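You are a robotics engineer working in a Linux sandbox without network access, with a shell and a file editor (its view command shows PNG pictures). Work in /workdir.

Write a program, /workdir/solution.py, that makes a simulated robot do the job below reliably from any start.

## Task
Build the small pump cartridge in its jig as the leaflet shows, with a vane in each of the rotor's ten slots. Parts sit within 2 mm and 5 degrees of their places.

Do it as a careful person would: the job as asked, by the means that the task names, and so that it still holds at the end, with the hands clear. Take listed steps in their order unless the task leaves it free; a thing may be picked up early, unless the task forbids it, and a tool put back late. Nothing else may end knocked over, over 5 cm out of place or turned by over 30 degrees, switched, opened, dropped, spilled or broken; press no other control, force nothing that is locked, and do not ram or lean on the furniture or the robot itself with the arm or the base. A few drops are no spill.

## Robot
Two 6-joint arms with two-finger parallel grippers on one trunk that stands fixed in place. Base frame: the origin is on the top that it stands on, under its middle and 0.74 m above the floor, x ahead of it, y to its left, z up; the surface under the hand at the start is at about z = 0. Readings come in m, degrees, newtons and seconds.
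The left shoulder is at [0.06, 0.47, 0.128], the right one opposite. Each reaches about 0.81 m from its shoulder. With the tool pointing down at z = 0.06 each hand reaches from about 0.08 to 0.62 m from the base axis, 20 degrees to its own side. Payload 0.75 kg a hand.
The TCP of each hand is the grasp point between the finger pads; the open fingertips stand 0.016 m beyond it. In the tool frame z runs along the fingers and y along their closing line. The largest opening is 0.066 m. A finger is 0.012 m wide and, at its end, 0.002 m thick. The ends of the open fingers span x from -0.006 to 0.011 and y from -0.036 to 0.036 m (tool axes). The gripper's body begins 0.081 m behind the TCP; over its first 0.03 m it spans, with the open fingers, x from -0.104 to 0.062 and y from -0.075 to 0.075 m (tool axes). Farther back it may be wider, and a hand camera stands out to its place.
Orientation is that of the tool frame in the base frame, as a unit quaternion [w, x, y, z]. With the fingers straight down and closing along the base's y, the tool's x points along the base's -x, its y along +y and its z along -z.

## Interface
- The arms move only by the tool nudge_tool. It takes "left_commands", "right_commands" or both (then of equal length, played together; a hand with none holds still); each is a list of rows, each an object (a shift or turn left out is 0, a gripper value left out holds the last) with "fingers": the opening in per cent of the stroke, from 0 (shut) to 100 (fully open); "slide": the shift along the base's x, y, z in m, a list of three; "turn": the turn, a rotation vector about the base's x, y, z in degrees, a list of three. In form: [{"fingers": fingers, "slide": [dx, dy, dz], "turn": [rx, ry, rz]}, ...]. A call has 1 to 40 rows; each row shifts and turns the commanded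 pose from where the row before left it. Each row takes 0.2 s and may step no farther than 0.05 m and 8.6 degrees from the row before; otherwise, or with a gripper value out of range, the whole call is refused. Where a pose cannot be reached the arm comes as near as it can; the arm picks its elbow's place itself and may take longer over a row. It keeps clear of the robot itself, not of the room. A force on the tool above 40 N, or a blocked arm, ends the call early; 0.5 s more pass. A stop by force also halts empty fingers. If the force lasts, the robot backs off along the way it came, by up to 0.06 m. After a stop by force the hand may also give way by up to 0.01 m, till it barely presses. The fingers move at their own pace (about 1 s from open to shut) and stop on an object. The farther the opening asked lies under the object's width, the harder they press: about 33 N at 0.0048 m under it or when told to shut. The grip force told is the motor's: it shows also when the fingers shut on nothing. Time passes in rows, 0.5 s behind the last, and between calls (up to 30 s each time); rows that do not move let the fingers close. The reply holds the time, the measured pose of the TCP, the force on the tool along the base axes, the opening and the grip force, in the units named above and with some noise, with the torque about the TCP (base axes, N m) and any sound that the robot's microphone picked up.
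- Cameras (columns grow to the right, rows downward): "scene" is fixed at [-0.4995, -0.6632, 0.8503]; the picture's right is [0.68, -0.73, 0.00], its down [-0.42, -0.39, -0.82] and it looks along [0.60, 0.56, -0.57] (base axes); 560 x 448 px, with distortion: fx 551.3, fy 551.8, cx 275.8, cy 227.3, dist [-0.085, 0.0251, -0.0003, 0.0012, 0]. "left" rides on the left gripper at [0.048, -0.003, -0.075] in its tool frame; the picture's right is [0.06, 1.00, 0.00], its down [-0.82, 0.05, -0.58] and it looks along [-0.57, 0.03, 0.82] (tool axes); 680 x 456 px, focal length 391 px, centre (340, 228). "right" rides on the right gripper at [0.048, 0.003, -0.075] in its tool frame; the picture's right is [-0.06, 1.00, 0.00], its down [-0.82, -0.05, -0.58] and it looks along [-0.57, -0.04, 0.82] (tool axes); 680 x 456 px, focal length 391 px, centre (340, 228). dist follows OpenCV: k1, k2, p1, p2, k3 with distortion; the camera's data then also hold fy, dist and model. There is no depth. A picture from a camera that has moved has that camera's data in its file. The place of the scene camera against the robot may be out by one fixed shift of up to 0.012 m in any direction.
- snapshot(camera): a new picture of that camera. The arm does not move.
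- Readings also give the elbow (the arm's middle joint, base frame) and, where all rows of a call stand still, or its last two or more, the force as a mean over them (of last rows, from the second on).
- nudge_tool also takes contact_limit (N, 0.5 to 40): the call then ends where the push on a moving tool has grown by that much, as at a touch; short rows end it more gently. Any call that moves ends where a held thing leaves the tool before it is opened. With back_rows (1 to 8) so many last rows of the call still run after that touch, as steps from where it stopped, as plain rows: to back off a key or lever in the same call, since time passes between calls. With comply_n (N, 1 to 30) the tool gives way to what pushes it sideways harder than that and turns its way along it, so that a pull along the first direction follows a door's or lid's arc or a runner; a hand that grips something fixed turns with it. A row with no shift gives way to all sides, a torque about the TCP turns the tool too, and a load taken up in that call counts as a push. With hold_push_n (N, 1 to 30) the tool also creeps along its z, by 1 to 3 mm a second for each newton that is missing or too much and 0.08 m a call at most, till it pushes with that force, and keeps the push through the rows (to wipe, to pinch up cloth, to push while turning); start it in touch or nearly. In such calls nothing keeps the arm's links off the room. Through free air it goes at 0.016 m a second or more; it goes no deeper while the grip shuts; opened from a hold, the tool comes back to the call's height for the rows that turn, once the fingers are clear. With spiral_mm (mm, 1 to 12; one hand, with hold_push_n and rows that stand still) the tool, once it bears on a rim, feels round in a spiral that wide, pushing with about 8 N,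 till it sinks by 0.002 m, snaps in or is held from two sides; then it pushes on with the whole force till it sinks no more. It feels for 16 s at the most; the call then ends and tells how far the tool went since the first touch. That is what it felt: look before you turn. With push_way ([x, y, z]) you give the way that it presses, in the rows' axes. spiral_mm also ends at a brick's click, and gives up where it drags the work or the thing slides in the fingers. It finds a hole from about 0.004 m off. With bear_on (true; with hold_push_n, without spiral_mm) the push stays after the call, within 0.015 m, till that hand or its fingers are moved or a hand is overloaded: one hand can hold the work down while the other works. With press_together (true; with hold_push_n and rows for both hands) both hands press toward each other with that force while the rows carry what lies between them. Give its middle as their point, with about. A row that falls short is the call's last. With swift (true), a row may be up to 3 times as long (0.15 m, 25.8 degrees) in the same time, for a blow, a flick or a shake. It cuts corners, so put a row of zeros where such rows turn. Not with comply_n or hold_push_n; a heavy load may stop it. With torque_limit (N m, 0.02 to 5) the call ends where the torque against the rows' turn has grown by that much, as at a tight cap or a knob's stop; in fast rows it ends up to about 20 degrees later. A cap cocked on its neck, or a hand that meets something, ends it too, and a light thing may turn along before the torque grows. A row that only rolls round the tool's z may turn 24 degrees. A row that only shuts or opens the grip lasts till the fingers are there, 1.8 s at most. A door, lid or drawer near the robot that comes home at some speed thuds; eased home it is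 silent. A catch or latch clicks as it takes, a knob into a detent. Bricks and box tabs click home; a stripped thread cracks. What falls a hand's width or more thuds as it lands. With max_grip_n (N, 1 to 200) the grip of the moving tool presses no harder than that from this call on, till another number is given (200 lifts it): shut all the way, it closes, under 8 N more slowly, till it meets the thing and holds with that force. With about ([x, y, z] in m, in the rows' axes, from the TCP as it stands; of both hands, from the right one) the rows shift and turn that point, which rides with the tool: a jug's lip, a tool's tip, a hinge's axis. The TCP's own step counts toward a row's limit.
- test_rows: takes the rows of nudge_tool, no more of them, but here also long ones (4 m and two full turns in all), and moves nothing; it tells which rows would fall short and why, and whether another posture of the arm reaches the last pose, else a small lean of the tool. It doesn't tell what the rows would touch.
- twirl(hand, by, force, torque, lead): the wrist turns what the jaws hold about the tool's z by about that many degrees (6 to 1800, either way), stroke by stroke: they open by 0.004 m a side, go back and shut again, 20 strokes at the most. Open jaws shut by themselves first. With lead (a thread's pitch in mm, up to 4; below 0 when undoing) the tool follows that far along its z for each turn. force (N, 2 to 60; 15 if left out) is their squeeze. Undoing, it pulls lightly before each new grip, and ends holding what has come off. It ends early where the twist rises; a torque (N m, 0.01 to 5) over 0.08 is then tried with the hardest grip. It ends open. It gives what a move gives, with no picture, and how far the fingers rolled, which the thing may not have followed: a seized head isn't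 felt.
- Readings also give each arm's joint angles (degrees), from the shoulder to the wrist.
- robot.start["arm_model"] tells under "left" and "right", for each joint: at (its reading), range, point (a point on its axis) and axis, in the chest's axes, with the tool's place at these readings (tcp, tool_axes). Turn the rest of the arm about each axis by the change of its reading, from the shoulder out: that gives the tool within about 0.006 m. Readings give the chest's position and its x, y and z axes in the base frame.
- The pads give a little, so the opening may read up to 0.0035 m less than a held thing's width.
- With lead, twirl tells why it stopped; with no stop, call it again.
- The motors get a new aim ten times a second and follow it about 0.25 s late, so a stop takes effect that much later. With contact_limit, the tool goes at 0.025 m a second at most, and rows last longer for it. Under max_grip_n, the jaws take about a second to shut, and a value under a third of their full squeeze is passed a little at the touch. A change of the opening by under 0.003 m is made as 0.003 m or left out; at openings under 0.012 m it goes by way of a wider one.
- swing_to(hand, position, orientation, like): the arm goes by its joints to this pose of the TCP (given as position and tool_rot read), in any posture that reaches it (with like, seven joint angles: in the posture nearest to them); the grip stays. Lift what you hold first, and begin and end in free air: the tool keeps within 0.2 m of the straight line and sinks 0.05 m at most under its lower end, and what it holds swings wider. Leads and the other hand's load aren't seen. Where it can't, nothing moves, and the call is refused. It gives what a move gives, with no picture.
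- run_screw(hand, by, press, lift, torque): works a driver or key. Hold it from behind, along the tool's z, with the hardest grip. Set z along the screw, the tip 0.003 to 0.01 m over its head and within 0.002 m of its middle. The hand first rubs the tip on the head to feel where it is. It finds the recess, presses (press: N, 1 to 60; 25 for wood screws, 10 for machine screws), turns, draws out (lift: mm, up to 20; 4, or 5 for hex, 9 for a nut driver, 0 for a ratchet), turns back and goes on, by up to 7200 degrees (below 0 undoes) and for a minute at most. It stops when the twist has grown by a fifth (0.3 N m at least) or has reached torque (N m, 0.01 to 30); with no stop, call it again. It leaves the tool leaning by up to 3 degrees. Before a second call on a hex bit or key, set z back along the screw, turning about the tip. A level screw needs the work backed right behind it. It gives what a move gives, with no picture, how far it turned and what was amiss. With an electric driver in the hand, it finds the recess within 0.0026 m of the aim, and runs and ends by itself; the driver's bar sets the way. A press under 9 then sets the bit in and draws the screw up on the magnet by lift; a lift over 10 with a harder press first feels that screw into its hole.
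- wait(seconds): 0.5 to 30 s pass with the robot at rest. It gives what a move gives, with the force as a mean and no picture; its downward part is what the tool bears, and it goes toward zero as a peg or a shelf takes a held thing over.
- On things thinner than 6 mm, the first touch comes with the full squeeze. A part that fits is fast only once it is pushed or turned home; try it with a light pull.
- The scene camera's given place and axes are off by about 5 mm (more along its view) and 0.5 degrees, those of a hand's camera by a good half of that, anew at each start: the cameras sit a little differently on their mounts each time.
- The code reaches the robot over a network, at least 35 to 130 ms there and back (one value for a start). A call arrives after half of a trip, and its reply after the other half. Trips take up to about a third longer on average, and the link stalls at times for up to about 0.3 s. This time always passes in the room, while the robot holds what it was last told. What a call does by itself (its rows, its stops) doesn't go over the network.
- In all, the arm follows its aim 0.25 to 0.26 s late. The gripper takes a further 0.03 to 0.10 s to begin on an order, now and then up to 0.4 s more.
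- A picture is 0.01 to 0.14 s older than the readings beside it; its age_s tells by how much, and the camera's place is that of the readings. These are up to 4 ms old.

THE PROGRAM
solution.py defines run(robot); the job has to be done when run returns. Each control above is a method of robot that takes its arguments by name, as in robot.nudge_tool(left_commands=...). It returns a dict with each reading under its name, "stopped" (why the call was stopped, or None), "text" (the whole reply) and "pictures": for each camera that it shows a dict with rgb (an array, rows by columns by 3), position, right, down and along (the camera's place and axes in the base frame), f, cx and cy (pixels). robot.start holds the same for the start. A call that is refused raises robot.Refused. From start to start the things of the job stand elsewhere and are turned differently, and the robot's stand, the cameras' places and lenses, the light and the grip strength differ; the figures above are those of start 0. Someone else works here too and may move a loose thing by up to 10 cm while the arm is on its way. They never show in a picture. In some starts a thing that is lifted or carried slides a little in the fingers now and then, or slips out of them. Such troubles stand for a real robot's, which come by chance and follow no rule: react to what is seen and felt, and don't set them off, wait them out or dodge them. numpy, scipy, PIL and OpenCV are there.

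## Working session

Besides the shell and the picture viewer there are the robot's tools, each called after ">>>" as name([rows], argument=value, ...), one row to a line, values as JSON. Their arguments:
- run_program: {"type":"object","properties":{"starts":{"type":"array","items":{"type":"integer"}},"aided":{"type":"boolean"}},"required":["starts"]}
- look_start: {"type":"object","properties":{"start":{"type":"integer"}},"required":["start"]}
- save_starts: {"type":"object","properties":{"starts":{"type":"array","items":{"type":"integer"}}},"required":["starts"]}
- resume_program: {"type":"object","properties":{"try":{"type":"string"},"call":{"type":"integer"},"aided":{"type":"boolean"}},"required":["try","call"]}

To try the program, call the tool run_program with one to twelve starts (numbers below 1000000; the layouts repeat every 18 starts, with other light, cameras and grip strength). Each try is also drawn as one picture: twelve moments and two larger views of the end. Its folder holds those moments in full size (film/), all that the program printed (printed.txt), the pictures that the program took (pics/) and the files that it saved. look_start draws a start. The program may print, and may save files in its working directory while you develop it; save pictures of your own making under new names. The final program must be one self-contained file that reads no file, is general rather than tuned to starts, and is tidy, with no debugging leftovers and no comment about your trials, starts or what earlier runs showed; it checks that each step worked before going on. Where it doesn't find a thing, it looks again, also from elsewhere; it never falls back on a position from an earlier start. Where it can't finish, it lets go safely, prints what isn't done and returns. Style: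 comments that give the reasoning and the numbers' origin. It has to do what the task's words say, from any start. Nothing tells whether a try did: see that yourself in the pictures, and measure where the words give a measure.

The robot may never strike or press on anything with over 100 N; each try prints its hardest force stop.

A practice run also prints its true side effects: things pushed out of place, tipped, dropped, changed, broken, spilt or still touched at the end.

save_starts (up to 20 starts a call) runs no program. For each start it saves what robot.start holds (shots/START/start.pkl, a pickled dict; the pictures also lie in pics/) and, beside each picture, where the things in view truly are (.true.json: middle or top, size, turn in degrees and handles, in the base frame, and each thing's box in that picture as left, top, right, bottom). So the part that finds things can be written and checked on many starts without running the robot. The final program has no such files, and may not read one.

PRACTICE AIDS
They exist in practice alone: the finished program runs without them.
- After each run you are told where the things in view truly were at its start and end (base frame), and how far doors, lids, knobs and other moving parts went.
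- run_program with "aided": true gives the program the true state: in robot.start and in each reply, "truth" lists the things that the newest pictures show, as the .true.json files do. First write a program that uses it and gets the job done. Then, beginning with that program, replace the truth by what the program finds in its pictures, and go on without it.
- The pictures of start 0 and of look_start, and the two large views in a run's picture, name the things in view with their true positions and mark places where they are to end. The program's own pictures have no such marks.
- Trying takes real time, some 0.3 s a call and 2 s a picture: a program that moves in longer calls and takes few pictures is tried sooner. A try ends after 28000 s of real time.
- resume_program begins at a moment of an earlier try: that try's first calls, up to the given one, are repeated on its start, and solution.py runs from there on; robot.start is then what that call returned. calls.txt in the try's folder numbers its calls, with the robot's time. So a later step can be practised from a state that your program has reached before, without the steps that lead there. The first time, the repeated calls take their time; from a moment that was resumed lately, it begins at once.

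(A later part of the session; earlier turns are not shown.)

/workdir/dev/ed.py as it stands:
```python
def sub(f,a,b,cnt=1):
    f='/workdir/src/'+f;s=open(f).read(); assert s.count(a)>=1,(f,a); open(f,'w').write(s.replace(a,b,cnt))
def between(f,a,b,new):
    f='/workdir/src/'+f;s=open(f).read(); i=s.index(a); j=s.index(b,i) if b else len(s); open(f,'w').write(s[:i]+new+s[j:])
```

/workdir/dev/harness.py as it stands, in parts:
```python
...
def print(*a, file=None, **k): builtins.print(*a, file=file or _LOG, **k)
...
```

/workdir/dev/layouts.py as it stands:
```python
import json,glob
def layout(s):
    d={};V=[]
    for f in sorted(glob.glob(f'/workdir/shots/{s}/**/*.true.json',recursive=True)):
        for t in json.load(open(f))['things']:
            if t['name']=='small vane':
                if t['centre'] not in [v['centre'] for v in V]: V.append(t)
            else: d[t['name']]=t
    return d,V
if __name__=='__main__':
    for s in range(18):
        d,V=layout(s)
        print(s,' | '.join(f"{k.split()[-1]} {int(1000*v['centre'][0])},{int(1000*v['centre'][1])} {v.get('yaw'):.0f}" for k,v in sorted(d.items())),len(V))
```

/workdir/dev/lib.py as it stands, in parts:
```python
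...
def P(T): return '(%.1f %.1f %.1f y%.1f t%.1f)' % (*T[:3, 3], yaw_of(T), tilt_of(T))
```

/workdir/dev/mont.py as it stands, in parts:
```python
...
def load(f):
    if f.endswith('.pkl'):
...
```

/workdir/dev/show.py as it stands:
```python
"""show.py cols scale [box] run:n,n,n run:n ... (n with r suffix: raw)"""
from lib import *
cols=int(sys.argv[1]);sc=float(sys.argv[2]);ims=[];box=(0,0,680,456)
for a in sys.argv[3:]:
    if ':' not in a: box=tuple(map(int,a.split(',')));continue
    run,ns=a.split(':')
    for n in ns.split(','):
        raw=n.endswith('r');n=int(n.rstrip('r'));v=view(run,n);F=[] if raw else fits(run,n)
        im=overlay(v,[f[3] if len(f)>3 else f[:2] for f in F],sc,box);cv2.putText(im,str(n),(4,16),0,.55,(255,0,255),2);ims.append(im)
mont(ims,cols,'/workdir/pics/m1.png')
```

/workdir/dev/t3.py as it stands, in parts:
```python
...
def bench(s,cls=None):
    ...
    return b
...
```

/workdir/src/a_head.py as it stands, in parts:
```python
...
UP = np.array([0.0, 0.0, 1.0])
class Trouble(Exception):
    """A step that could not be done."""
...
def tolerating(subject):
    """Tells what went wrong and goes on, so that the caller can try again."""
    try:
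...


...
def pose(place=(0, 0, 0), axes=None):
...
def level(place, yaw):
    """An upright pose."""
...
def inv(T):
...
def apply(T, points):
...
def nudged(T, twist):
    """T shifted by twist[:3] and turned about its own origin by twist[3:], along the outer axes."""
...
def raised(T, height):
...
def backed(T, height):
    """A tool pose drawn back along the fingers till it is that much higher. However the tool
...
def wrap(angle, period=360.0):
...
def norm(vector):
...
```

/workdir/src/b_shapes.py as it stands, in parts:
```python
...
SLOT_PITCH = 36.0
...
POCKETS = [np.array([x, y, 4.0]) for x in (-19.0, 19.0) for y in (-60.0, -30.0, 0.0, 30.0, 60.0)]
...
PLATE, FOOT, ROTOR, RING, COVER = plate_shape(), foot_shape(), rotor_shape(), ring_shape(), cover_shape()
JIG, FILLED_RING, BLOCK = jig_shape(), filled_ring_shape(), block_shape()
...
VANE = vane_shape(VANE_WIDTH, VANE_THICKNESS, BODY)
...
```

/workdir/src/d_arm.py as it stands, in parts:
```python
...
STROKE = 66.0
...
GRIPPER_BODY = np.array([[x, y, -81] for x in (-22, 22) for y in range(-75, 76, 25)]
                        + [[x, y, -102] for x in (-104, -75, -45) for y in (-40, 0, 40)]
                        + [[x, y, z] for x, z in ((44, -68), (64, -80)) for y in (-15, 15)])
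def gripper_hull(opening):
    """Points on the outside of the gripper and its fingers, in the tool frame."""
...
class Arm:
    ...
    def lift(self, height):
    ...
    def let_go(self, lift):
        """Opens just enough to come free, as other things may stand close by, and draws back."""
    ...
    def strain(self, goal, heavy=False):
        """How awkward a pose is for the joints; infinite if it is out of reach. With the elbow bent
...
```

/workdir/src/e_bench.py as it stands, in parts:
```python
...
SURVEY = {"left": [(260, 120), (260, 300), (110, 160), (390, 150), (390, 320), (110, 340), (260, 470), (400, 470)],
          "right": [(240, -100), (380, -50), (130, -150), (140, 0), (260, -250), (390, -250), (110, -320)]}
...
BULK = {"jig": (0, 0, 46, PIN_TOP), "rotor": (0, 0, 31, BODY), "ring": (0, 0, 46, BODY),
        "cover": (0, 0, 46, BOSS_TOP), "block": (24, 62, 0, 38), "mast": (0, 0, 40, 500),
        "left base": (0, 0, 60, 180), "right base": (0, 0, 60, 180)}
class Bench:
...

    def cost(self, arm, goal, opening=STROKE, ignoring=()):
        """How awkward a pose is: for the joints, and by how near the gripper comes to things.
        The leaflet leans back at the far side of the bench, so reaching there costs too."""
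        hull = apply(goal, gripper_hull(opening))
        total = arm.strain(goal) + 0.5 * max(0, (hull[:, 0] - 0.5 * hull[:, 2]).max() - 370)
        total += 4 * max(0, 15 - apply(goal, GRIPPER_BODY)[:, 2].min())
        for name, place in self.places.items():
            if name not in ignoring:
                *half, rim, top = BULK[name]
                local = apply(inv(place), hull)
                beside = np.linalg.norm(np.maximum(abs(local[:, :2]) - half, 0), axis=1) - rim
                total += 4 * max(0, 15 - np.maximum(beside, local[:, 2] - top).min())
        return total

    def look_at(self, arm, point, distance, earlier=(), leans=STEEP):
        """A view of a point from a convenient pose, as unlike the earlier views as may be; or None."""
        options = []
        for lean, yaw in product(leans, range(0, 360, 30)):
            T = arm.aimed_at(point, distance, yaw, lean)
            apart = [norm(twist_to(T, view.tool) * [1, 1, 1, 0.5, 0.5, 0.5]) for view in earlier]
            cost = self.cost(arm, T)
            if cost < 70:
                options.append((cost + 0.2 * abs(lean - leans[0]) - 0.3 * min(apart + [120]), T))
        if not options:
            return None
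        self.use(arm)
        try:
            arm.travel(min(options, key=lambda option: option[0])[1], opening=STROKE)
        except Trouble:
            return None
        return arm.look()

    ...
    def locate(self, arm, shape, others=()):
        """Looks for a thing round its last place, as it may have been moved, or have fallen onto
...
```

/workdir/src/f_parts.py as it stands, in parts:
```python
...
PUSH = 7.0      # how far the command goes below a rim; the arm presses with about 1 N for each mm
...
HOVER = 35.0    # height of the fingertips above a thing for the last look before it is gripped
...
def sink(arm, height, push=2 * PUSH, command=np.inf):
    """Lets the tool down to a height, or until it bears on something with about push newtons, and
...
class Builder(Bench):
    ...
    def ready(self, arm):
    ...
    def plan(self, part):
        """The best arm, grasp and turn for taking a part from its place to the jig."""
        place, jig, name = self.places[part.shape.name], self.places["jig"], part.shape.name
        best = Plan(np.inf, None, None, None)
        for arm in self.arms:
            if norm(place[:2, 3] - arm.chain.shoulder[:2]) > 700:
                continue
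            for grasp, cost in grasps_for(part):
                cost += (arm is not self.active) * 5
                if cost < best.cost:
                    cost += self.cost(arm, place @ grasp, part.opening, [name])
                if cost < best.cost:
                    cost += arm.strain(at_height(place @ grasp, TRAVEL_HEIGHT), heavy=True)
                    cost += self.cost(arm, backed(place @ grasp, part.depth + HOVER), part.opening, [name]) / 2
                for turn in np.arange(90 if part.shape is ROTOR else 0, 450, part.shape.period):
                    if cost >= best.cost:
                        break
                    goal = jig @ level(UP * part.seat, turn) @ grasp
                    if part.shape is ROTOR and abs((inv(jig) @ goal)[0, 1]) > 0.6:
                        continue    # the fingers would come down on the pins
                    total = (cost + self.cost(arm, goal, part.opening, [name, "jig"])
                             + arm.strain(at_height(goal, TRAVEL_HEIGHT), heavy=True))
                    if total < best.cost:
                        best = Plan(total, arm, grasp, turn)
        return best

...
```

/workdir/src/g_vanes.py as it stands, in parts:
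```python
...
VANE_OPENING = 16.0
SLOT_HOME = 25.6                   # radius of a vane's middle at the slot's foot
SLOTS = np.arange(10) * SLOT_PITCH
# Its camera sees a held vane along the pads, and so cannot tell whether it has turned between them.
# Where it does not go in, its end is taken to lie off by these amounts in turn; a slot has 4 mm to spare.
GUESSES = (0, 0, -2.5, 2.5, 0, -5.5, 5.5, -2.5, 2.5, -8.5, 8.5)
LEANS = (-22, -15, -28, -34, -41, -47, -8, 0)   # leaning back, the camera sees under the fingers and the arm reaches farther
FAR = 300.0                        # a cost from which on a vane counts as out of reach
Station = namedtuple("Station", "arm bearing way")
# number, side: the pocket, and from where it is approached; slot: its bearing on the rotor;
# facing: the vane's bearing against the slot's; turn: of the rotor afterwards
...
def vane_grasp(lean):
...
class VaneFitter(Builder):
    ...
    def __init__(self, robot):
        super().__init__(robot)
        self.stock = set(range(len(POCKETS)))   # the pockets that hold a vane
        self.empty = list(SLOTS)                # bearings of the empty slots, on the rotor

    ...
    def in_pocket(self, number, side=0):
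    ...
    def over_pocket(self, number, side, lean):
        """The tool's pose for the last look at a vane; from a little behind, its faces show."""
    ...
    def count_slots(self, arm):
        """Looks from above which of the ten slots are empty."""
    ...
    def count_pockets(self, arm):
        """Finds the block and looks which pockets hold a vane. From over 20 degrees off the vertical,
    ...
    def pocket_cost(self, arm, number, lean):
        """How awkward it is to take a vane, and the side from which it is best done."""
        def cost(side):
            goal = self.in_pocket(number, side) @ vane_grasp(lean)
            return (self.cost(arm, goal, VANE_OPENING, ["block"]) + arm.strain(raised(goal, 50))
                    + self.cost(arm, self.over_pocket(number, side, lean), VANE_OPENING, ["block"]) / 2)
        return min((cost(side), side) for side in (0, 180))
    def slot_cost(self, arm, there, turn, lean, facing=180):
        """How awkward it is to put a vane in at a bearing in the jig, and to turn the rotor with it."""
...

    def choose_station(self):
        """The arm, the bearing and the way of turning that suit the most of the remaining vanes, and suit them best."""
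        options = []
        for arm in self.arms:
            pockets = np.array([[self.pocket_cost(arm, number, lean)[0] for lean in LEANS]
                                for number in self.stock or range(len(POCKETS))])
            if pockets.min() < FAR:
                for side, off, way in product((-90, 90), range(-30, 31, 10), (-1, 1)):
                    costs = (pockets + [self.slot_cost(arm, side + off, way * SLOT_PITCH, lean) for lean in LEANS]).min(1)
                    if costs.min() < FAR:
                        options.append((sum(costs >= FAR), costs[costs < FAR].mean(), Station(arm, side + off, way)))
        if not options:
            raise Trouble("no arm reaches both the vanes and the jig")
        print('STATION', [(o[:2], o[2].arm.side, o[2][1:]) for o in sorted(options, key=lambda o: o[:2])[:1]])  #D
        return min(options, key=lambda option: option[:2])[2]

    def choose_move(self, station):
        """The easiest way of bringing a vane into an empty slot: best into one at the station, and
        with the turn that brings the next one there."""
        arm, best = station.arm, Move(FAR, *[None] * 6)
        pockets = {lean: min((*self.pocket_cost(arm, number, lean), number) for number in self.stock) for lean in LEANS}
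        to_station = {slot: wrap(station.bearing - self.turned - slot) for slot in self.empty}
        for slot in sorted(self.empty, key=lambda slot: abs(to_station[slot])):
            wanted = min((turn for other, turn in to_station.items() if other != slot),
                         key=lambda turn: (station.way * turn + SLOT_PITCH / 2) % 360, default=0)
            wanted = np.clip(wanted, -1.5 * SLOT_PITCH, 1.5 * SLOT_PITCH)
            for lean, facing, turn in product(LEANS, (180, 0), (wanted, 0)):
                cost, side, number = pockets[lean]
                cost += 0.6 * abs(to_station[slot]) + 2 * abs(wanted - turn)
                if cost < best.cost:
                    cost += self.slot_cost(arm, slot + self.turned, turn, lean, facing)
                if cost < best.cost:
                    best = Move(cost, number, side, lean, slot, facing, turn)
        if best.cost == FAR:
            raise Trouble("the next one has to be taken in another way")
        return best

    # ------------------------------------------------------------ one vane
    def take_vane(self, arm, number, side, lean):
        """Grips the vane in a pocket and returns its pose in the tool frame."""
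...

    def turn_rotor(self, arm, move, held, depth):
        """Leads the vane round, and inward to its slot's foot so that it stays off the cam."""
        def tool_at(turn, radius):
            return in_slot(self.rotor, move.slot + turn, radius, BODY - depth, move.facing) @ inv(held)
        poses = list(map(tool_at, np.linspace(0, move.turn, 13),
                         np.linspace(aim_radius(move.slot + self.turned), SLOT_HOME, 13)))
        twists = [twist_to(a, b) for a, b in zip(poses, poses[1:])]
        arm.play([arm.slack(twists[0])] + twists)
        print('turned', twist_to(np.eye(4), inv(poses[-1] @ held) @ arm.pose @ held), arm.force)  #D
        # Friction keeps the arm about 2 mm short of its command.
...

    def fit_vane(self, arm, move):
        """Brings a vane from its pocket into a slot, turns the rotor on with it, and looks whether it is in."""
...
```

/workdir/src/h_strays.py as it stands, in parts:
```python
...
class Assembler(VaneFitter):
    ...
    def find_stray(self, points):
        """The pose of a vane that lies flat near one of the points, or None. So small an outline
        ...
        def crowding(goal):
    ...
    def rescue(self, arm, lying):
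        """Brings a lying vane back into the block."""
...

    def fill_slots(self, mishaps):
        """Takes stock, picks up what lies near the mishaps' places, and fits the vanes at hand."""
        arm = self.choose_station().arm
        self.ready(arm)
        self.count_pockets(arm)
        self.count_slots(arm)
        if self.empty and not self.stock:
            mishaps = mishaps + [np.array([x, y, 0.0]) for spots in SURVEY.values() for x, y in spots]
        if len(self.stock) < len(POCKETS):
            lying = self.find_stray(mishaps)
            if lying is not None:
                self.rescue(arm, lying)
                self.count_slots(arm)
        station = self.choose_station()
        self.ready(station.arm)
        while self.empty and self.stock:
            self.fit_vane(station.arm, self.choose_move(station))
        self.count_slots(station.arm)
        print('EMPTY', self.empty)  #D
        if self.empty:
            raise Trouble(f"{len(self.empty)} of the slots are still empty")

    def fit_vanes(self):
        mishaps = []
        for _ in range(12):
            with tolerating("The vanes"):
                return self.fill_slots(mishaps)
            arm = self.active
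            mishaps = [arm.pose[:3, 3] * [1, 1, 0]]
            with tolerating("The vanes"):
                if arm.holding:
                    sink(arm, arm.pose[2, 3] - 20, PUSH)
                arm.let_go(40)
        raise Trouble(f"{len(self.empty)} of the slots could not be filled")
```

```bash
cd /workdir/dev && grep -h "^{" ../runs/029_start{56,65}/log.txt; grep -h "^VANE" ../runs/029_start{56,65}/log.txt | tr '\n' ';'; cat > t12.py <<'E'
from t3 import *
for s in (2,11):
    b=bench(s,Assembler)
    for k in('rotor','ring'): del b.places[k]
    print({k:P(v) for k,v in b.places.items()})
    for arm in b.arms:
      for n in (0,5):
        for side in (0,180):
            print(arm.side,n,side,' '.join('%d:%.0f,%.0f,%.0f'%(l,b.cost(arm,b.in_pocket(n,side)@vane_grasp(l),16,['block']),arm.strain(raised(b.in_pocket(n,side)@vane_grasp(l),50)),b.cost(arm,b.over_pocket(n,side,l),16,['block'])) for l in LEANS))
      for th in (-90,90): print('  slot',th,[round(min(999,b.slot_cost(arm,th,-36,l))) for l in LEANS],[round(min(999,b.slot_cost(arm,th,36,l))) for l in LEANS])
E
python3 t12.py
```

```text
{'mast': '(0.0 0.0 0.0 y0.0 t0.0)', 'jig': '(269.4 160.2 4.5 y-1.7 t0.0)', 'block': '(303.5 -5.5 -2.7 y-2.8 t0.0)', 'cover': '(276.8 348.0 -0.3 y-0.4 t0.0)', 'rotor': '(57.6 191.6 0.8 y18.6 t0.0)', 'ring': '(427.7 472.8 -7.0 y16.1 t0.0)'}
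{'mast': '(0.0 0.0 0.0 y0.0 t0.0)', 'jig': '(248.7 126.9 4.2 y2.6 t0.0)', 'cover': '(396.2 126.3 -6.5 y85.8 t0.0)', 'rotor': '(178.5 314.6 5.0 y-7.0 t0.0)', 'ring': '(313.8 481.8 0.8 y-15.7 t0.0)', 'block': '(232.6 -31.2 0.3 y-4.0 t0.0)'}
VANE 4 side 180 lean -22;VANE 3 side 180 lean -22;VANE 9 side 180 lean -15;VANE 8 side 180 lean -8;VANE 2 side 180 lean -8;VANE 7 side 0 lean -22;VANE 6 side 0 lean -22;VANE 1 side 0 lean -8;VANE 0 side 0 lean -22;VANE 5 side 0 lean -28;VANE 9 side 0 lean -15;VANE 8 side 0 lean -8;VANE 7 side 0 lean -8;VANE 4 side 0 lean 0;VANE 3 side 0 lean 0;VANE 6 side 0 lean 0;VANE 2 side 180 lean -22;VANE 1 side 180 lean -22;VANE 0 side 180 lean 0;VANE 5 side 0 lean -8;{'left base': '(59.8 470.0 0.0 y0.0 t0.0)', 'right base': '(59.8 -470.0 0.0 y0.0 t0.0)', 'mast': '(0.0 0.0 0.0 y0.0 t0.0)', 'jig': '(270.0 150.0 0.0 y0.0 t0.0)', 'cover': '(279.0 340.0 0.0 y1.0 t0.0)', 'block': '(308.0 -15.0 0.0 y-1.0 t0.0)'}
left 0 0 -22:12,12,inf -15:7,inf,11 -28:inf,inf,inf -34:inf,inf,inf -41:inf,inf,inf -47:inf,inf,inf -8:inf,inf,inf 0:inf,inf,inf
left 0 180 -22:inf,inf,inf -15:inf,inf,inf -28:inf,inf,inf -34:inf,inf,inf -41:inf,inf,inf -47:inf,inf,inf -8:inf,inf,inf 0:inf,inf,inf
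left 5 0 -22:7,inf,10 -15:inf,inf,inf -28:9,10,inf -34:13,13,inf -41:inf,inf,inf -47:inf,inf,inf -8:inf,inf,inf 0:inf,inf,inf
left 5 180 -22:inf,inf,inf -15:inf,inf,inf -28:inf,inf,inf -34:inf,inf,inf -41:inf,inf,inf -47:inf,inf,inf -8:inf,inf,inf 0:inf,inf,inf
  slot -90 [16, 18, 22, 28, 999, 999, 20, 23] [999, 999, 999, 999, 999, 999, 999, 999]
  slot 90 [21, 22, 23, 26, 29, 32, 23, 24] [19, 20, 22, 25, 28, 31, 21, 23]
right 0 0 -22:4,3,9 -15:3,3,3 -28:8,8,inf -34:14,13,inf -41:inf,inf,inf -47:inf,inf,inf -8:3,2,2 0:2,2,2
right 0 180 -22:5,5,5 -15:5,5,5 -28:5,5,5 -34:5,5,5 -41:5,5,13 -47:6,6,27 -8:5,5,5 0:5,5,5
right 5 0 -22:3,3,3 -15:3,2,3 -28:4,3,5 -34:4,4,12 -41:9,9,inf -47:14,14,inf -8:2,2,2 0:2,1,2
right 5 180 -22:5,5,8 -15:5,5,5 -28:10,5,16 -34:15,5,24 -41:21,6,inf -47:25,6,inf -8:5,5,5 0:5,5,5
  slot -90 [30, 999, 999, 999, 999, 999, 999, 999] [999, 999, 999, 999, 31, 24, 999, 999]
  slot 90 [999, 999, 999, 999, 999, 999, 999, 999] [999, 999, 999, 999, 999, 999, 999, 999]
{'left base': '(59.8 470.0 0.0 y0.0 t0.0)', 'right base': '(59.8 -470.0 0.0 y0.0 t0.0)', 'mast': '(0.0 0.0 0.0 y0.0 t0.0)', 'jig': '(270.0 150.0 0.0 y0.0 t0.0)', 'cover': '(417.0 143.0 0.0 y-97.0 t0.0)', 'block': '(235.0 -15.0 0.0 y-3.0 t0.0)'}
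left 0 0 -22:inf,inf,inf -15:inf,inf,inf -28:inf,inf,inf -34:inf,inf,inf -41:inf,inf,inf -47:inf,inf,inf -8:inf,inf,inf 0:11,inf,13
left 0 180 -22:inf,inf,inf -15:inf,inf,inf -28:inf,inf,inf -34:inf,inf,inf -41:inf,inf,inf -47:inf,inf,inf -8:10,inf,inf 0:15,15,13
left 5 0 -22:inf,inf,inf -15:inf,inf,inf -28:inf,inf,inf -34:inf,inf,inf -41:inf,inf,inf -47:inf,inf,inf -8:10,inf,12 0:inf,inf,inf
left 5 180 -22:inf,inf,inf -15:inf,inf,inf -28:inf,inf,inf -34:inf,inf,inf -41:inf,inf,inf -47:inf,inf,inf -8:inf,inf,inf 0:14,inf,inf
  slot -90 [16, 18, 22, 28, 999, 999, 20, 23] [999, 999, 999, 999, 999, 999, 999, 999]
  slot 90 [21, 22, 23, 26, 29, 32, 23, 24] [19, 20, 22, 25, 28, 31, 21, 23]
right 0 0 -22:inf,inf,inf -15:inf,inf,inf -28:inf,inf,inf -34:inf,inf,inf -41:inf,inf,inf -47:inf,inf,inf -8:9,8,12 0:3,2,3
right 0 180 -22:6,5,5 -15:5,5,5 -28:6,5,5 -34:6,5,5 -41:6,5,5 -47:6,5,5 -8:5,5,5 0:5,5,5
right 5 0 -22:12,12,inf -15:5,5,10 -28:inf,inf,inf -34:inf,inf,inf -41:inf,inf,inf -47:inf,inf,inf -8:3,2,3 0:2,2,2
right 5 180 -22:5,5,5 -15:5,5,5 -28:5,5,5 -34:5,5,5 -41:5,5,5 -47:5,5,6 -8:5,5,5 0:5,5,5
  slot -90 [30, 999, 999, 999, 999, 999, 999, 999] [999, 999, 999, 999, 31, 24, 999, 999]
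  slot 90 [999, 999, 999, 999, 999, 999, 999, 999] [999, 999, 999, 999, 999, 999, 999, 999]
```

```bash
cd /workdir/dev && python3 - <<'E'
from ed import *
between('e_bench.py','    def cost(self','    def look_at','''    def crowding(self, goal, opening, ignoring=()):
        """A cost for how near the gripper comes to things: 0 from 15 mm on, 60 at a touch.
        The leaflet leans back at the far side of the bench, so reaching there costs too."""
        hull = apply(goal, gripper_hull(opening))
        total = 0.5 * max(0, (hull[:, 0] - 0.5 * hull[:, 2]).max() - 370)
        total += 4 * max(0, 15 - apply(goal, GRIPPER_BODY)[:, 2].min())
        for name, place in self.places.items():
            if name not in ignoring:
                *half, rim, top = BULK[name]
                local = apply(inv(place), hull)
                beside = np.linalg.norm(np.maximum(abs(local[:, :2]) - half, 0), axis=1) - rim
                total += 4 * max(0, 15 - np.maximum(beside, local[:, 2] - top).min())
        return total

    def cost(self, arm, goal, opening=STROKE, ignoring=()):
        """How awkward a pose is, for the joints and for want of room."""
        return arm.strain(goal) + self.crowding(goal, opening, ignoring)

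''')
sub('f_parts.py','cost += self.cost(arm, backed(place @ grasp, part.depth + HOVER), part.opening, [name]) / 2','cost += self.crowding(backed(place @ grasp, part.depth + HOVER), part.opening, [name]) / 2')
sub('g_vanes.py','self.cost(arm, self.over_pocket(number, side, lean), VANE_OPENING, ["block"]) / 2','self.crowding(self.over_pocket(number, side, lean), VANE_OPENING, ["block"]) / 2')
sub('g_vanes.py','key=lambda turn: (station.way * turn + SLOT_PITCH / 2) % 360, default=0)','key=lambda turn: abs(turn - station.way * SLOT_PITCH / 2), default=0)')
sub('g_vanes.py','''Station = namedtuple("Station", "arm bearing way")
''','''# way: in which the rotor is turned; costs: of bringing a vane there, for each pocket
Station = namedtuple("Station", "arm bearing way costs")
''')
between('g_vanes.py','    def choose_station','    def choose_move','''    def choose_station(self):
        """Of the arms that reach an empty slot, the one with the bearing and way that suit the remaining vanes best."""
        options, empty = [], np.array(self.empty) + self.turned
        for arm in self.arms:
            pockets = np.array([[self.pocket_cost(arm, number, lean)[0] for lean in LEANS] for number in ALL_POCKETS])

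            def costs_at(there, turn, facing=180):
                return (pockets + [self.slot_cost(arm, there, turn, lean, facing) for lean in LEANS]).min(1)
            if pockets.min() < FAR and any(costs_at(there, 0, facing).min() < FAR for facing in (180, 0) for there in empty):
                options += [Station(arm, side + off, way, costs_at(side + off, way * SLOT_PITCH))
                            for side, off, way in product((-90, 90), range(-30, 31, 10), (-1, 1))]
        options = [station for station in options if station.costs.min() < FAR]
        if not options:
            raise Trouble("no arm reaches both the vanes and the jig")
        return min(options, key=lambda station: np.minimum(station.costs, FAR)[list(self.stock or ALL_POCKETS)].mean()
                   + 0.3 * abs(wrap(empty - station.bearing)).min())

''')
sub('g_vanes.py','''        with the turn that brings the next one there."""''','''        with the turn that brings the next one there. None if there is no way."""''')
sub('g_vanes.py','''        if best.cost == FAR:
            raise Trouble("the next one has to be taken in another way")
        return best
''','''        return best if best.cost < FAR else None
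''')
sub('g_vanes.py','''SLOTS = np.arange(10) * SLOT_PITCH
''','''SLOTS = np.arange(10) * SLOT_PITCH
ALL_POCKETS = range(len(POCKETS))
''')
s=open('/workdir/src/g_vanes.py').read().replace('set(range(len(POCKETS)))   #','set(ALL_POCKETS)   #').replace('set(range(len(POCKETS)))','set(ALL_POCKETS)').replace('list(SLOTS)                #','list(SLOTS)        #');open('/workdir/src/g_vanes.py','w').write(s)
sub('g_vanes.py','''    def turn_rotor(''','''    def relay(self, station):
        """Moves the vanes that cannot be brought straight to the station into handier pockets, with either arm."""
        def easiest(arm, number):
            return min((taking + placing + station.costs[pocket], lean, side, pocket, pocket_side)
                       for lean in LEANS for taking, side in [self.pocket_cost(arm, number, lean)]
                       for pocket in set(ALL_POCKETS) - self.stock
                       for placing, pocket_side in [self.pocket_cost(arm, pocket, lean)])
        for number in sorted(self.stock, key=lambda number: -station.costs[number])[:len(POCKETS) - len(self.stock)]:
            arm = min(self.arms, key=lambda arm: easiest(arm, number))
            if arm is not self.active:
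                self.ready(arm)
                self.locate(arm, BLOCK)
            cost, lean, side, pocket, pocket_side = easiest(arm, number)
            print('RELAY', arm.side, number, cost, lean, side, pocket, pocket_side)  #D
            if cost >= FAR:
                raise Trouble("one of them is out of reach")
            held = self.take_vane(arm, number, side, lean)
            arm.lift(45)
            self.pocket(arm, VANE, held, pocket, pocket_side)

    def turn_rotor(''')
between('h_strays.py','    def fill_slots',None,'''    def fill_slots(self, mishaps):
        """Takes stock, picks up what lies near the mishaps' places, and fits the vanes at hand."""
        station = self.choose_station()
        for _ in range(2):   # the arms see things a little apart, so the choice is made again with the arm's own view
            arm = station.arm
            self.ready(arm)
            self.count_pockets(arm)
            station = self.choose_station()
            print('STATION', station.arm.side, station[1:])  #D
            if station.arm is arm:
                break
        if not self.stock:
            mishaps = mishaps + [np.array([x, y, 0.0]) for spots in SURVEY.values() for x, y in spots]
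        if len(self.stock) < len(self.empty):
            lying = self.find_stray(mishaps)
            if lying is not None:
                return self.rescue(arm, lying)
        self.ready(station.arm)
        while self.empty and self.stock:
            move = self.choose_move(station)
            if move is None:
                return self.relay(station)
            self.fit_vane(station.arm, move)

    def fit_vanes(self):
        """Goes on until all ten slots are seen to be filled."""
        mishaps = []
        for _ in range(14):
            with tolerating("The vanes"):
                self.count_slots(self.active)
                print('EMPTY', len(self.empty))  #D
                if not self.empty:
                    return
                self.fill_slots(mishaps)
                continue
            arm = self.active
            mishaps = [arm.pose[:3, 3] * [1, 1, 0]]
            with tolerating("The vanes"):
                if arm.holding:
                    sink(arm, arm.pose[2, 3] - 20, PUSH)
                arm.let_go(40)
        raise Trouble(f"{len(self.empty)} of the slots could not be filled")
''')
E
cat > t5.py <<'E'
from t3 import *
def one(a):
    s,seed=a
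    b=bench(s,Assembler);t=time.time();rng=np.random.default_rng(seed)
    for k in('rotor','ring'): del b.places[k]
    sh=rng.normal(0,9,2) if seed else np.zeros(2)
    for k in('jig','block'): b.places[k]=nudged(b.places[k],np.r_[sh,0,0,0,rng.normal(0,2)*(seed>0)])
    b.active=b.arms[1];b.built['rotor']=ROTOR,level(UP*32,18)
    out=[str(sh.round())]
    b.ready=lambda arm:None;b.locate=lambda *a:None;b.take_vane=lambda arm,n,*a:(b.stock.remove(n),out.append('R%s%d'%(arm.side[0],n)));b.pocket=lambda arm,sh,h,n,s:(b.stock.add(n),out.append('>%d'%n))
    for arm in b.arms: arm.lift=lambda h:None
    for _ in range(4):
      if not b.empty: break
      try:
        st=b.choose_station();out.append('[%s %d %d]'%(st.arm.side[0],st.bearing,st.way))
        while b.empty:
            m=b.choose_move(st)
            if m is None: b.relay(st);break
            out.append('%d:%.0f/%d'%(m.number,m.cost,m.lean)+('' if abs(wrap(m.slot+b.turned-st.bearing))<1 and abs(m.turn-36*st.way)<1 else '/%.0f/%.0f'%(wrap(m.slot+b.turned),m.turn))+('' if m.facing else 'F'))
            b.stock.remove(m.number);b.empty.remove(m.slot);b.built['rotor']=ROTOR,b.built['rotor'][1]@level((0,0,0),m.turn)
      except Trouble as e: out.append(str(e)[:20])
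    return '%d '%(s)+' '.join(out)+' %.0fs'%(time.time()-t)+(' FAIL' if b.empty else '')
from multiprocessing import Pool
for l in Pool(2).map(one,[(int(a),k) for a in sys.argv[2:] or range(18) for k in eval(sys.argv[1])],1): print(l)
E
python3 t5.py "[0]" | grep -v RELAY;python3 t5.py "[1,2,3,4]" 2 5 7 11 12 16 | grep -v RELAY
```

```text
0 [0. 0.] [r -90 -1] 5:21/-8 6:21/-8 0:22/-8 7:23/0 8:23/0 1:23/0 9:27/-15 3:27/-15 4:27/-22 2:25/-22/-90/0 7s
1 [0. 0.] [r -90 1] 6:26/-22 5:26/-22 7:28/-22 1:31/-34 8:31/-22 0:31/-34 2:33/-34 9:35/-22 3:40/-34 4:51/-28/-90/0 6s
2 [0. 0.] [l -90 -1] 7:20/-22 8:21/-22 9:21/-22 6:21/-22 3:22/-15 4:23/-15 2:23/-15 1:24/-8 0:41/-22 5:37/-28/-90/0 8s
3 [0. 0.] [l 90 1] 5:26/-22 6:27/-22 7:27/-22 8:28/-22 9:28/-22 0:33/-34 1:33/-34 2:34/-34 3:34/-34 4:36/-34/90/0 6s
4 [0. 0.] [r -90 -1] 6:22/-22 5:22/-22 7:22/-15 0:22/-22 8:22/-8 1:23/-15 2:23/-8 9:23/0 3:24/0 4:27/-22/-90/0 6s
5 [0. 0.] [r -100 1] 5:33/-34/-90/26 2:29/-34 1:29/-34 6:29/-34 0:29/-34 3:29/-34 7:29/-34 4:30/-34 8:30/-34 9:25/-22/-100/0 8s
6 [0. 0.] [r -90 1] 9:25/-22 4:25/-22 8:26/-22 3:26/-22 7:26/-22 2:26/-22 6:26/-22 1:26/-22 5:27/-22 0:29/-28/-90/0 6s
7 [0. 0.] [r -100 1] 7:36/-34/-90/26 8:29/-34 6:30/-34 5:30/-34 4:31/-34 3:31/-34 2:32/-41 1:33/-41 0:33/-41 9:53/-22/-100/0 7s
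8 [0. 0.] [r -90 1] 9:25/-22 4:26/-22 8:26/-22 3:26/-22 7:26/-22 2:26/-22 6:26/-22 1:26/-22 5:27/-22 0:26/-22/-90/0 6s
9 [0. 0.] [r -100 1] 5:33/-34/-90/26 6:27/-34 2:29/-34 1:29/-34 0:29/-34 3:29/-34 7:29/-34 4:29/-34 8:30/-34 9:25/-22/-100/0 8s
10 [0. 0.] [r -90 1] 9:27/-22 4:27/-22 8:27/-22 3:28/-22 7:28/-22 2:28/-22 6:28/-22 5:28/-22 1:29/-22 0:28/-22/-90/0 6s
11 [0. 0.] [l -90 -1] 8:24/-8 9:24/-8 3:25/-22 7:26/0 2:26/-22 4:26/-22 6:26/0 1:28/-15 0:53/0 Rr5 >8 [l -90 -1] 8:24/-8/-90/0 11s
12 [0. 0.] [r -100 1] 9:35/-34/-90/26 4:29/-34 8:29/-34 3:29/-34 7:29/-34 2:29/-34 1:30/-34 6:30/-34 0:30/-34 5:25/-22/-100/0 8s
13 [0. 0.] [r -90 -1] 7:21/-8 6:21/-8 9:21/-8 8:21/-8 5:21/-8 4:22/-8 3:22/-8 2:22/-8 1:22/-8 0:22/-22/-90/0 6s
14 [0. 0.] [r -90 1] 9:26/-22 8:26/-15 7:26/-15 4:26/-22 6:27/-15 3:27/-22 5:27/-15 2:27/-22 1:27/-22 0:29/-34/-90/0 7s
15 [0. 0.] [r -90 1] 9:20/-22 8:20/-22 7:20/-22 1:20/-22 2:20/-22 0:20/-22 3:20/-22 4:20/-22 6:22/-22 5:26/-22/-90/0 6s
16 [0. 0.] [r -90 1] 6:32/-22 5:33/-22 7:33/-28 8:34/-34 0:34/-28 1:34/-34 2:35/-41 3:37/-41 4:44/-41 9:59/-22/-90/0 6s
17 [0. 0.] [r -90 -1] 5:22/-8 6:22/-8 7:22/-8 0:22/-8 8:23/0 9:23/0 1:24/0 2:24/0 4:27/-15 3:25/-22/-90/0 7s
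2 [3. 7.] [l -90 -1] 7:21/-22 6:21/-22 8:21/-22 9:21/-22 2:22/-15 3:22/-15 1:24/-8 4:25/-22 5:29/-22 0:31/-15/-90/0 7s
2 [ 2. -5.] [l -90 -1] 7:20/-22 8:21/-22 9:21/-22 6:21/-22 2:22/-15 3:22/-15 1:24/-8 4:25/0 0:41/-22 5:37/-28/-90/0 7s
2 [ 18. -23.] [r -90 -1] 8:24/-22 7:24/-22 6:24/-22 9:24/-22 5:24/-22 2:24/-22 3:24/-22 1:24/-22 0:25/-22 4:25/-22/-90/0 7s
2 [-6. -2.] [l -90 -1] 7:20/-22 8:20/-22 9:20/-22 6:21/-15 3:21/-15 4:22/-15 2:23/-8 1:23/-8 0:42/-22 5:40/-28/-90/0 7s
5 [3. 7.] [r -90 -1] 5:33/-28 6:34/-28 2:37/-28 1:37/-28 3:37/-28 7:37/-28 0:37/-28 4:37/-28 8:37/-28 9:29/-28/-90/0 9s
5 [ 2. -5.] [r -100 1] 5:33/-34/-90/26 6:28/-34 2:28/-34 1:29/-34 3:29/-34 7:29/-34 0:29/-34 4:29/-34 8:29/-34 9:24/-22/-100/0 8s
5 [ 18. -23.] [r -90 -1] 5:24/-22 6:24/-22 7:24/-22 8:24/-22 0:25/-22 1:25/-22 4:29/-22 3:29/-22 2:29/-22 9:26/-22/-90/0 8s
5 [-6. -2.] [r -100 1] 5:34/-34/-90/26 2:30/-34 6:30/-34 1:30/-34 0:30/-34 3:30/-34 7:30/-34 4:31/-34 8:31/-34 9:26/-22/-100/0 8s
7 [3. 7.] [r -100 1] 8:39/-41/-90/26 7:32/-41 3:33/-41 2:33/-41 6:33/-41 4:33/-41 1:33/-41 5:33/-41 0:33/-41 9:48/-28/-100/0 7s
7 [ 2. -5.] [r -100 1] 8:35/-34/-90/26 3:29/-34 7:29/-34 4:29/-34 6:29/-34 5:30/-34 2:31/-34 1:33/-41 0:33/-41 9:35/-22/-100/0 7s
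7 [ 18. -23.] [r -90 -1] 8:28/-22 7:28/-22 6:29/-22 5:29/-22 3:32/-28 4:32/-28 2:32/-28 1:34/-28 0:36/-34 9:49/-22/-90/0 6s
7 [-6. -2.] [l 90 1] 8:28/-22 4:29/-22 7:31/-28 3:34/-34 6:37/-34 2:37/-41 9:39/0 1:45/-41 5:46/-34 0:56/-47/90/0 6s
11 [3. 7.] [l -90 -1] 8:24/-8 9:24/-8 7:26/0 3:26/-22 2:26/-22 4:26/-22 6:26/0 1:27/-22 5:38/-8 0:44/0/-90/0 6s
11 [ 2. -5.] [r -90 -1] 7:33/-22 6:33/-22 2:33/-22 5:34/-22 1:34/-22 3:34/-22 8:34/-22 0:34/-22 4:34/-22 9:37/-22/-90/0 8s
11 [ 18. -23.] [r -90 -1] 7:28/-22 6:28/-22 2:28/-22 5:28/-22 3:28/-22 1:29/-22 8:29/-22 0:29/-22 4:29/-22 9:31/-22/-90/0 7s
11 [-6. -2.] [r -110 1] 6:40/-28/-90/16 5:31/-28 2:31/-28 1:31/-28 7:31/-28 0:31/-28 3:31/-28 8:31/-28 4:37/-28 Rl9 >7 [l -90 -1] 7:49/0/-110/0 12s
12 [3. 7.] [r -100 1] 4:38/-41/-90/26 3:32/-41 8:32/-41 2:33/-41 7:33/-41 1:33/-41 6:33/-41 9:33/-41 0:33/-41 5:27/-28/-100/0 8s
12 [ 2. -5.] [r -100 1] 9:35/-34/-90/26 4:29/-34 3:29/-34 8:29/-34 2:29/-34 7:29/-34 1:30/-34 6:30/-34 0:30/-34 5:24/-22/-100/0 8s
12 [ 18. -23.] [r -90 -1] 9:25/-22 8:25/-22 7:25/-22 6:26/-22 4:28/-22 3:28/-22 2:29/-22 1:29/-22 0:29/-22 5:26/-22/-90/0 7s
12 [-6. -2.] [r -100 1] 9:36/-34/-90/26 4:30/-34 8:30/-34 3:30/-34 7:30/-34 2:31/-34 6:31/-34 1:31/-34 0:31/-34 5:25/-22/-100/0 7s
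16 [3. 7.] [r -90 1] 6:32/-22 5:32/-22 7:33/-28 8:33/-28 0:33/-28 1:34/-34 3:35/-41 2:35/-41 4:41/-41 9:62/-22/-90/0 6s
16 [ 2. -5.] [r -90 1] 6:32/-22 5:32/-22 8:32/-28 7:32/-28 0:33/-28 1:34/-34 2:35/-34 3:35/-41 4:37/-41 9:62/-28/-90/0 5s
16 [ 18. -23.] [r -90 1] 8:26/-22 7:26/-22 6:26/-22 5:26/-22 0:27/-22 2:29/-28 1:29/-28 3:32/-34 9:34/-22 4:35/-41/-90/0 5s
16 [-6. -2.] [r -90 1] 5:33/-22 7:33/-28 6:34/-28 8:34/-34 1:34/-34 0:35/-34 2:35/-41 3:41/-41 4:48/-41 9:62/-28/-90/0 5s
```

```bash
cd /workdir && grep -n "STRAY\|RESCUE\|CLEAR\|picked\|^The\|find vane\|!!" runs/029_start40/log.txt | cut -c1-170 | head -70
```

```text
303:The vanes: it does not go in.
360:STRAY? (324.4 0.6 13.9 y43.7 t0.0) 0.8802369328969954
361: v79 find vane (318.9 -2.0 13.8 y55.2 t0.0) sc 0.08 n211
362:STRAY? (161.8 -231.8 13.9 y118.0 t0.8) 0.423397768589487
363: v80 find vane (164.4 -229.6 13.9 y117.9 t0.0) sc 0.19 n219
380:STRAY? (253.8 -225.1 13.3 y117.5 t0.3) 0.46534110283811386
381: v82 find vane (255.7 -230.7 13.2 y118.0 t0.9) sc 0.38 n270
386:The vanes: its pocket is empty.
441:STRAY? (170.8 -246.6 13.9 y117.8 t0.4) 0.4265554770942852
442: v89 find vane (170.5 -244.1 13.5 y117.8 t1.2) sc 0.36 n229
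459:STRAY? (205.9 -135.8 13.6 y117.4 t0.5) 0.47738297821353826
460: v91 find vane (207.1 -138.3 13.3 y118.0 t1.1) sc 0.37 n215
465:The vanes: its pocket is empty.
523:STRAY? (160.6 -228.0 14.3 y118.0 t0.4) 0.42543119367025384
524: v99 find vane (165.0 -230.5 14.3 y117.7 t0.0) sc 0.21 n219
541:STRAY? (239.4 -197.2 13.8 y117.6 t0.2) 0.4298593670843057
542: v101 find vane (238.9 -193.4 13.8 y117.1 t0.1) sc 0.20 n229
543:STRAY? (245.0 -208.3 13.4 y117.9 t0.3) 0.4292912685364345
544: v102 find vane (244.5 -200.9 13.4 y117.1 t0.1) sc 0.17 n229
632:The vanes: 1 of the slots are still empty.
687:STRAY? (274.4 -52.0 14.1 y152.1 t0.4) 0.8170026019749678
688: v118 find vane (271.8 -45.3 14.2 y166.2 t0.1) sc 0.17 n165
689:STRAY? (256.1 -39.4 66.0 y152.0 t0.6) 0.679225832523542
690: v119 find vane (255.4 -40.1 64.4 y150.7 t1.6) sc 0.65 n215
691:RESCUE (255.4 -40.1 64.4 y150.7 t0.0) 104.18979886766716 -45 {-52: (np.float64(18.676802947735272), 9, -90), -45: (np.float64(18.714887295218794), 9, -90), -38: (np.f
692:CLEAR right (240.0 -150.0 0.0 y180.0 t0.0) 7.106528104420821
693: v120 find vane (255.5 -40.1 65.7 y151.2 t2.7) sc 0.65 n270
695:picked [ 0.26  0.97  0.36  0.88 -0.23 -0.33] 8.6 [-1.3 -4.2 14.8]
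719:STRAY? (242.8 -145.0 3.2 y0.8 t0.7) 0.8633694390268812
720: v122 find vane (242.9 -146.0 -4.7 y0.8 t1.4) sc 0.77 n270
721:RESCUE (242.9 -146.0 -4.7 y-179.2 t0.0) 5.701921054224954 -45 {-52: (np.float64(18.676802947735272), 9, -90), -45: (np.float64(18.714887295218794), 9, -90), -38: (np.
722: v123 find vane (225.8 -143.3 -9.1 y-179.7 t4.0) sc 0.85 n270
723: !! t1333.3 right stopped in row 4 (right hand): the force on the tool passed its limit at 40 N (the readings are from after the stop); the commanded pose is now the 
724:The vanes: stopped in row 4 (right hand): the force on the tool passed its limit at 40 N (the readings are from after the stop); the commanded pose is now the measure
781:STRAY? (242.0 -144.6 -0.7 y-0.5 t0.6) 0.7838677443272973
782: v130 find vane (241.1 -145.1 0.5 y0.7 t1.6) sc 0.80 n270
783:RESCUE (241.1 -145.1 0.5 y-179.3 t0.0) 5.15378538757277 -45 {-52: (np.float64(16.10359635336316), 8, -90), -45: (np.float64(16.082656149883395), 7, -90), -38: (np.flo
784: v131 find vane (227.0 -143.4 -9.0 y-179.5 t3.8) sc 0.83 n270
785: !! t1414.0 right stopped in row 3 (right hand): the force on the tool passed its limit at 40 N (the readings are from after the stop); the commanded pose is now the 
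786:The vanes: stopped in row 3 (right hand): the force on the tool passed its limit at 40 N (the readings are from after the stop); the commanded pose is now the measure
843:STRAY? (240.7 -145.1 1.5 y0.8 t1.0) 0.8526618095967634
844: v138 find vane (242.1 -144.8 1.8 y0.7 t1.6) sc 0.77 n270
845:RESCUE (242.1 -144.8 1.8 y-179.3 t0.0) 2.8863376077760097 -45 {-52: (np.float64(17.13614952529763), 4, -90), -45: (np.float64(17.1983307315094), 4, -90), -38: (np.flo
846: v139 find vane (226.9 -143.5 -9.3 y-179.5 t3.9) sc 0.84 n270
847: !! t1492.0 right stopped in row 3 (right hand): the force on the tool passed its limit at 42 N (the readings are from after the stop); the commanded pose is now the 
848:The vanes: stopped in row 3 (right hand): the force on the tool passed its limit at 42 N (the readings are from after the stop); the commanded pose is now the measure
903:STRAY? (240.8 -145.2 2.1 y0.7 t1.1) 0.8312407587193924
904: v145 find vane (242.1 -144.8 2.3 y0.6 t1.5) sc 0.79 n270
905:RESCUE (242.1 -144.8 2.3 y-179.4 t0.0) 2.934775127985691 -45 {-52: (np.float64(17.260111126338405), 4, -90), -45: (np.float64(17.325261006851566), 4, -90), -38: (np.f
906: v146 find vane (227.5 -143.3 -9.2 y-179.6 t3.8) sc 0.83 n270
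907: !! t1557.3 right stopped in row 4 (right hand): the force on the tool passed its limit at 43 N (the readings are from after the stop); the commanded pose is now the 
908:The vanes: stopped in row 4 (right hand): the force on the tool passed its limit at 43 N (the readings are from after the stop); the commanded pose is now the measure
963:STRAY? (240.7 -145.5 1.6 y0.9 t1.1) 0.8372817912839124
964: v152 find vane (242.0 -145.0 1.5 y0.5 t1.9) sc 0.79 n270
965:RESCUE (242.0 -145.0 1.5 y-179.5 t0.0) 2.8595956407222207 -45 {-52: (np.float64(17.156238677192615), 4, -90), -45: (np.float64(17.224690656172655), 4, -90), -38: (np.
966: v153 find vane (227.7 -143.0 -9.1 y-179.4 t3.7) sc 0.82 n270
967: !! t1622.5 right stopped in row 3 (right hand): the force on the tool passed its limit at 44 N (the readings are from after the stop); the commanded pose is now the 
968:The vanes: stopped in row 3 (right hand): the force on the tool passed its limit at 44 N (the readings are from after the stop); the commanded pose is now the measure
1023:STRAY? (240.4 -145.1 1.4 y0.8 t1.0) 0.8608872116091344
1024: v159 find vane (242.2 -145.0 1.8 y0.6 t1.7) sc 0.79 n270
1025:RESCUE (242.2 -145.0 1.8 y-179.4 t0.0) 2.8988207379209916 -45 {-52: (np.float64(17.200151020470607), 4, -90), -45: (np.float64(17.26628947402908), 4, -90), -38: (np.
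1026: v160 find vane (227.1 -143.5 -9.2 y-179.7 t3.8) sc 0.83 n270
1027: !! t1687.1 right stopped in row 4 (right hand): the force on the tool passed its limit at 40 N (the readings are from after the stop); the commanded pose is now the
1028:The vanes: stopped in row 4 (right hand): the force on the tool passed its limit at 40 N (the readings are from after the stop); the commanded pose is now the measur
1083:STRAY? (240.7 -145.3 1.5 y0.8 t1.1) 0.8683359467661975
1084: v166 find vane (242.1 -144.8 1.8 y0.6 t1.6) sc 0.80 n270
1085:RESCUE (242.1 -144.8 1.8 y-179.4 t0.0) 2.911050100585517 -45 {-52: (np.float64(17.232115906277258), 4, -90), -45: (np.float64(17.297412877749306), 4, -90), -38: (np.
1086: v167 find vane (227.1 -143.6 -9.0 y-179.6 t3.9) sc 0.83 n270
1087: !! t1752.5 right stopped in row 4 (right hand): the force on the tool passed its limit at 43 N (the readings are from after the stop); the commanded pose is now the
1088:The vanes: stopped in row 4 (right hand): the force on the tool passed its limit at 43 N (the readings are from after the stop); the commanded pose is now the measur
```

```bash
cd /workdir && grep -n "t13[23][0-9]\.\|t14[01][0-9]\." runs/029_start40/moves.txt | cut -c1-170 | head -40; python3 dev/show.py 2 1 029_start40:122,123,119,120; python3 - <<'E'
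import pickle
d=pickle.load(open('/workdir/runs/029_start40/v123.pkl','rb'));print(d['angles'],d['tool'].round(2))
d=pickle.load(open('/workdir/runs/029_start40/v122.pkl','rb'));print(d['angles'],d['tool'].round(2))
E
```

```text
618:618 t1323.9 r (238.3 -143.7 27.2) F[ 8.  6. -4.] w19.9 g0 sent 15 [-33.1   3.6 -17.1   1.4  -1.   -0.6]  
619:619 t1325.6 r (241.0 -143.1 23.3) F[1. 1. 3.] w19.9 g0 sent 4 [  2.7  -2.3 -13.6  -0.6   0.6  -0.7]  
620:620 t1327.0 r (241.4 -142.9 21.2) F[-3. -3.  3.] w19.9 g0 sent 3 [ 1.8  2.1 -0.9  0.1  0.3  0.3]  
621:621 t1328.7 r (241.2 -143.2 17.8) F[ 3.  1. 14.] w20.3 g1 sent 4 [ -3.7  -2.3 -11.1  -0.4   0.4   0. ]  
622:622 t1330.2 r (241.3 -143.0 17.7) F[ 0. -3. 23.] w20.3 g2 sent 3 [-1.3 -0.  -5.5 -0.4 -0.6  0.8]  
623:623 t1331.7 r (241.3 -143.0 17.6) F[-3. -8. 31.] w20.3 g2 sent 3 [-0.7 -0.2 -5.2 -0.2 -0.5  0.7]  
624:624 t1333.3 r (241.2 -143.0 17.9) F[0. 1. 2.] w20.3 g1 sent 3 [-0.8 -0.2 -5.1 -0.1 -0.4  0.7]  
625:625 t1334.5 r (241.2 -143.0 17.9) F[1. 1. 0.] w31.2 g0 sent 0  op31.3 
626:626 t1335.4 r (241.2 -143.0 17.9) F[-0.  1.  0.] w31.2 g0 sent 0   
627:627 t1337.9 r (242.0 -142.7 55.3) F[ 0.  0. -5.] w31.2 g0 sent 8 [ 2.3  1.6 45.4  0.3 -0.5  0. ]  
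648:648 t1403.7 r (240.8 -143.4 27.9) F[ 8.  8. -4.] w19.9 g0 sent 15 [-29.7   4.3 -20.1   1.5  -1.   -0.4]  
649:649 t1405.4 r (242.6 -143.0 22.4) F[1. 2. 3.] w19.9 g0 sent 4 [  0.6  -3.2 -14.7  -1.   -0.1  -0.2]  
650:650 t1406.7 r (241.1 -143.3 19.6) F[-5. -5.  2.] w19.9 g0 sent 2 [ 0.4  1.6 -0.1  0.3  0.7  0. ]  
651:651 t1408.3 r (241.8 -143.0 17.7) F[ 0. -2. 11.] w20.3 g1 sent 4 [-0.  -1.1 -8.9 -0.  -0.2 -0.3]  
652:652 t1409.8 r (242.0 -142.9 17.6) F[-2. -6. 20.] w20.7 g2 sent 3 [ 0.2 -1.  -5.6 -0.3 -0.2  0.3]  
653:653 t1411.2 r (241.9 -142.9 17.6) F[ 2. -3. 29.] w20.7 g2 sent 3 [-0.3 -0.8 -5.4 -0.2 -0.6  0.7]  
654:654 t1412.7 r (241.9 -142.8 17.6) F[-10. -14.  35.] w20.7 g2 sent 3 [ 1.3  0.9 -4.2  0.1 -0.5  0.6]  
655:655 t1414.0 r (241.9 -142.7 17.8) F[ 0.  1. -0.] w20.3 g0 sent 3 [-0.1 -0.6 -5.1  0.1  0.1  0.5]  
656:656 t1415.2 r (241.9 -143.0 17.8) F[ 1. -0.  1.] w30.8 g0 sent 0  op31.3 
657:657 t1416.1 r (241.9 -143.1 17.8) F[ 0.  1. -0.] w30.8 g0 sent 0   
658:658 t1418.5 r (242.1 -143.5 54.8) F[-0.  0. -6.] w31.2 g0 sent 8 [ 2.2  1.2 45.4  0.3 -0.7  0. ]  
[  42.9   35.7   82.9   27.8   96.3 -145.6] [[ 7.0000e-01  2.0000e-02 -7.1000e-01  2.7265e+02]
 [ 1.0000e-02 -1.0000e+00 -2.0000e-02 -1.4337e+02]
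 [-7.1000e-01  0.0000e+00 -7.0000e-01  5.4120e+01]
 [ 0.0000e+00  0.0000e+00  0.0000e+00  1.0000e+00]]
[ 56.8  13.4 100.5   8.   72.8  52.5] [[-9.8000e-01  1.0000e-02 -1.9000e-01  2.4045e+02]
 [ 1.0000e-02  1.0000e+00 -3.0000e-02 -1.4306e+02]
 [ 1.9000e-01 -3.0000e-02 -9.8000e-01  8.9080e+01]
 [ 0.0000e+00  0.0000e+00  0.0000e+00  1.0000e+00]]
```

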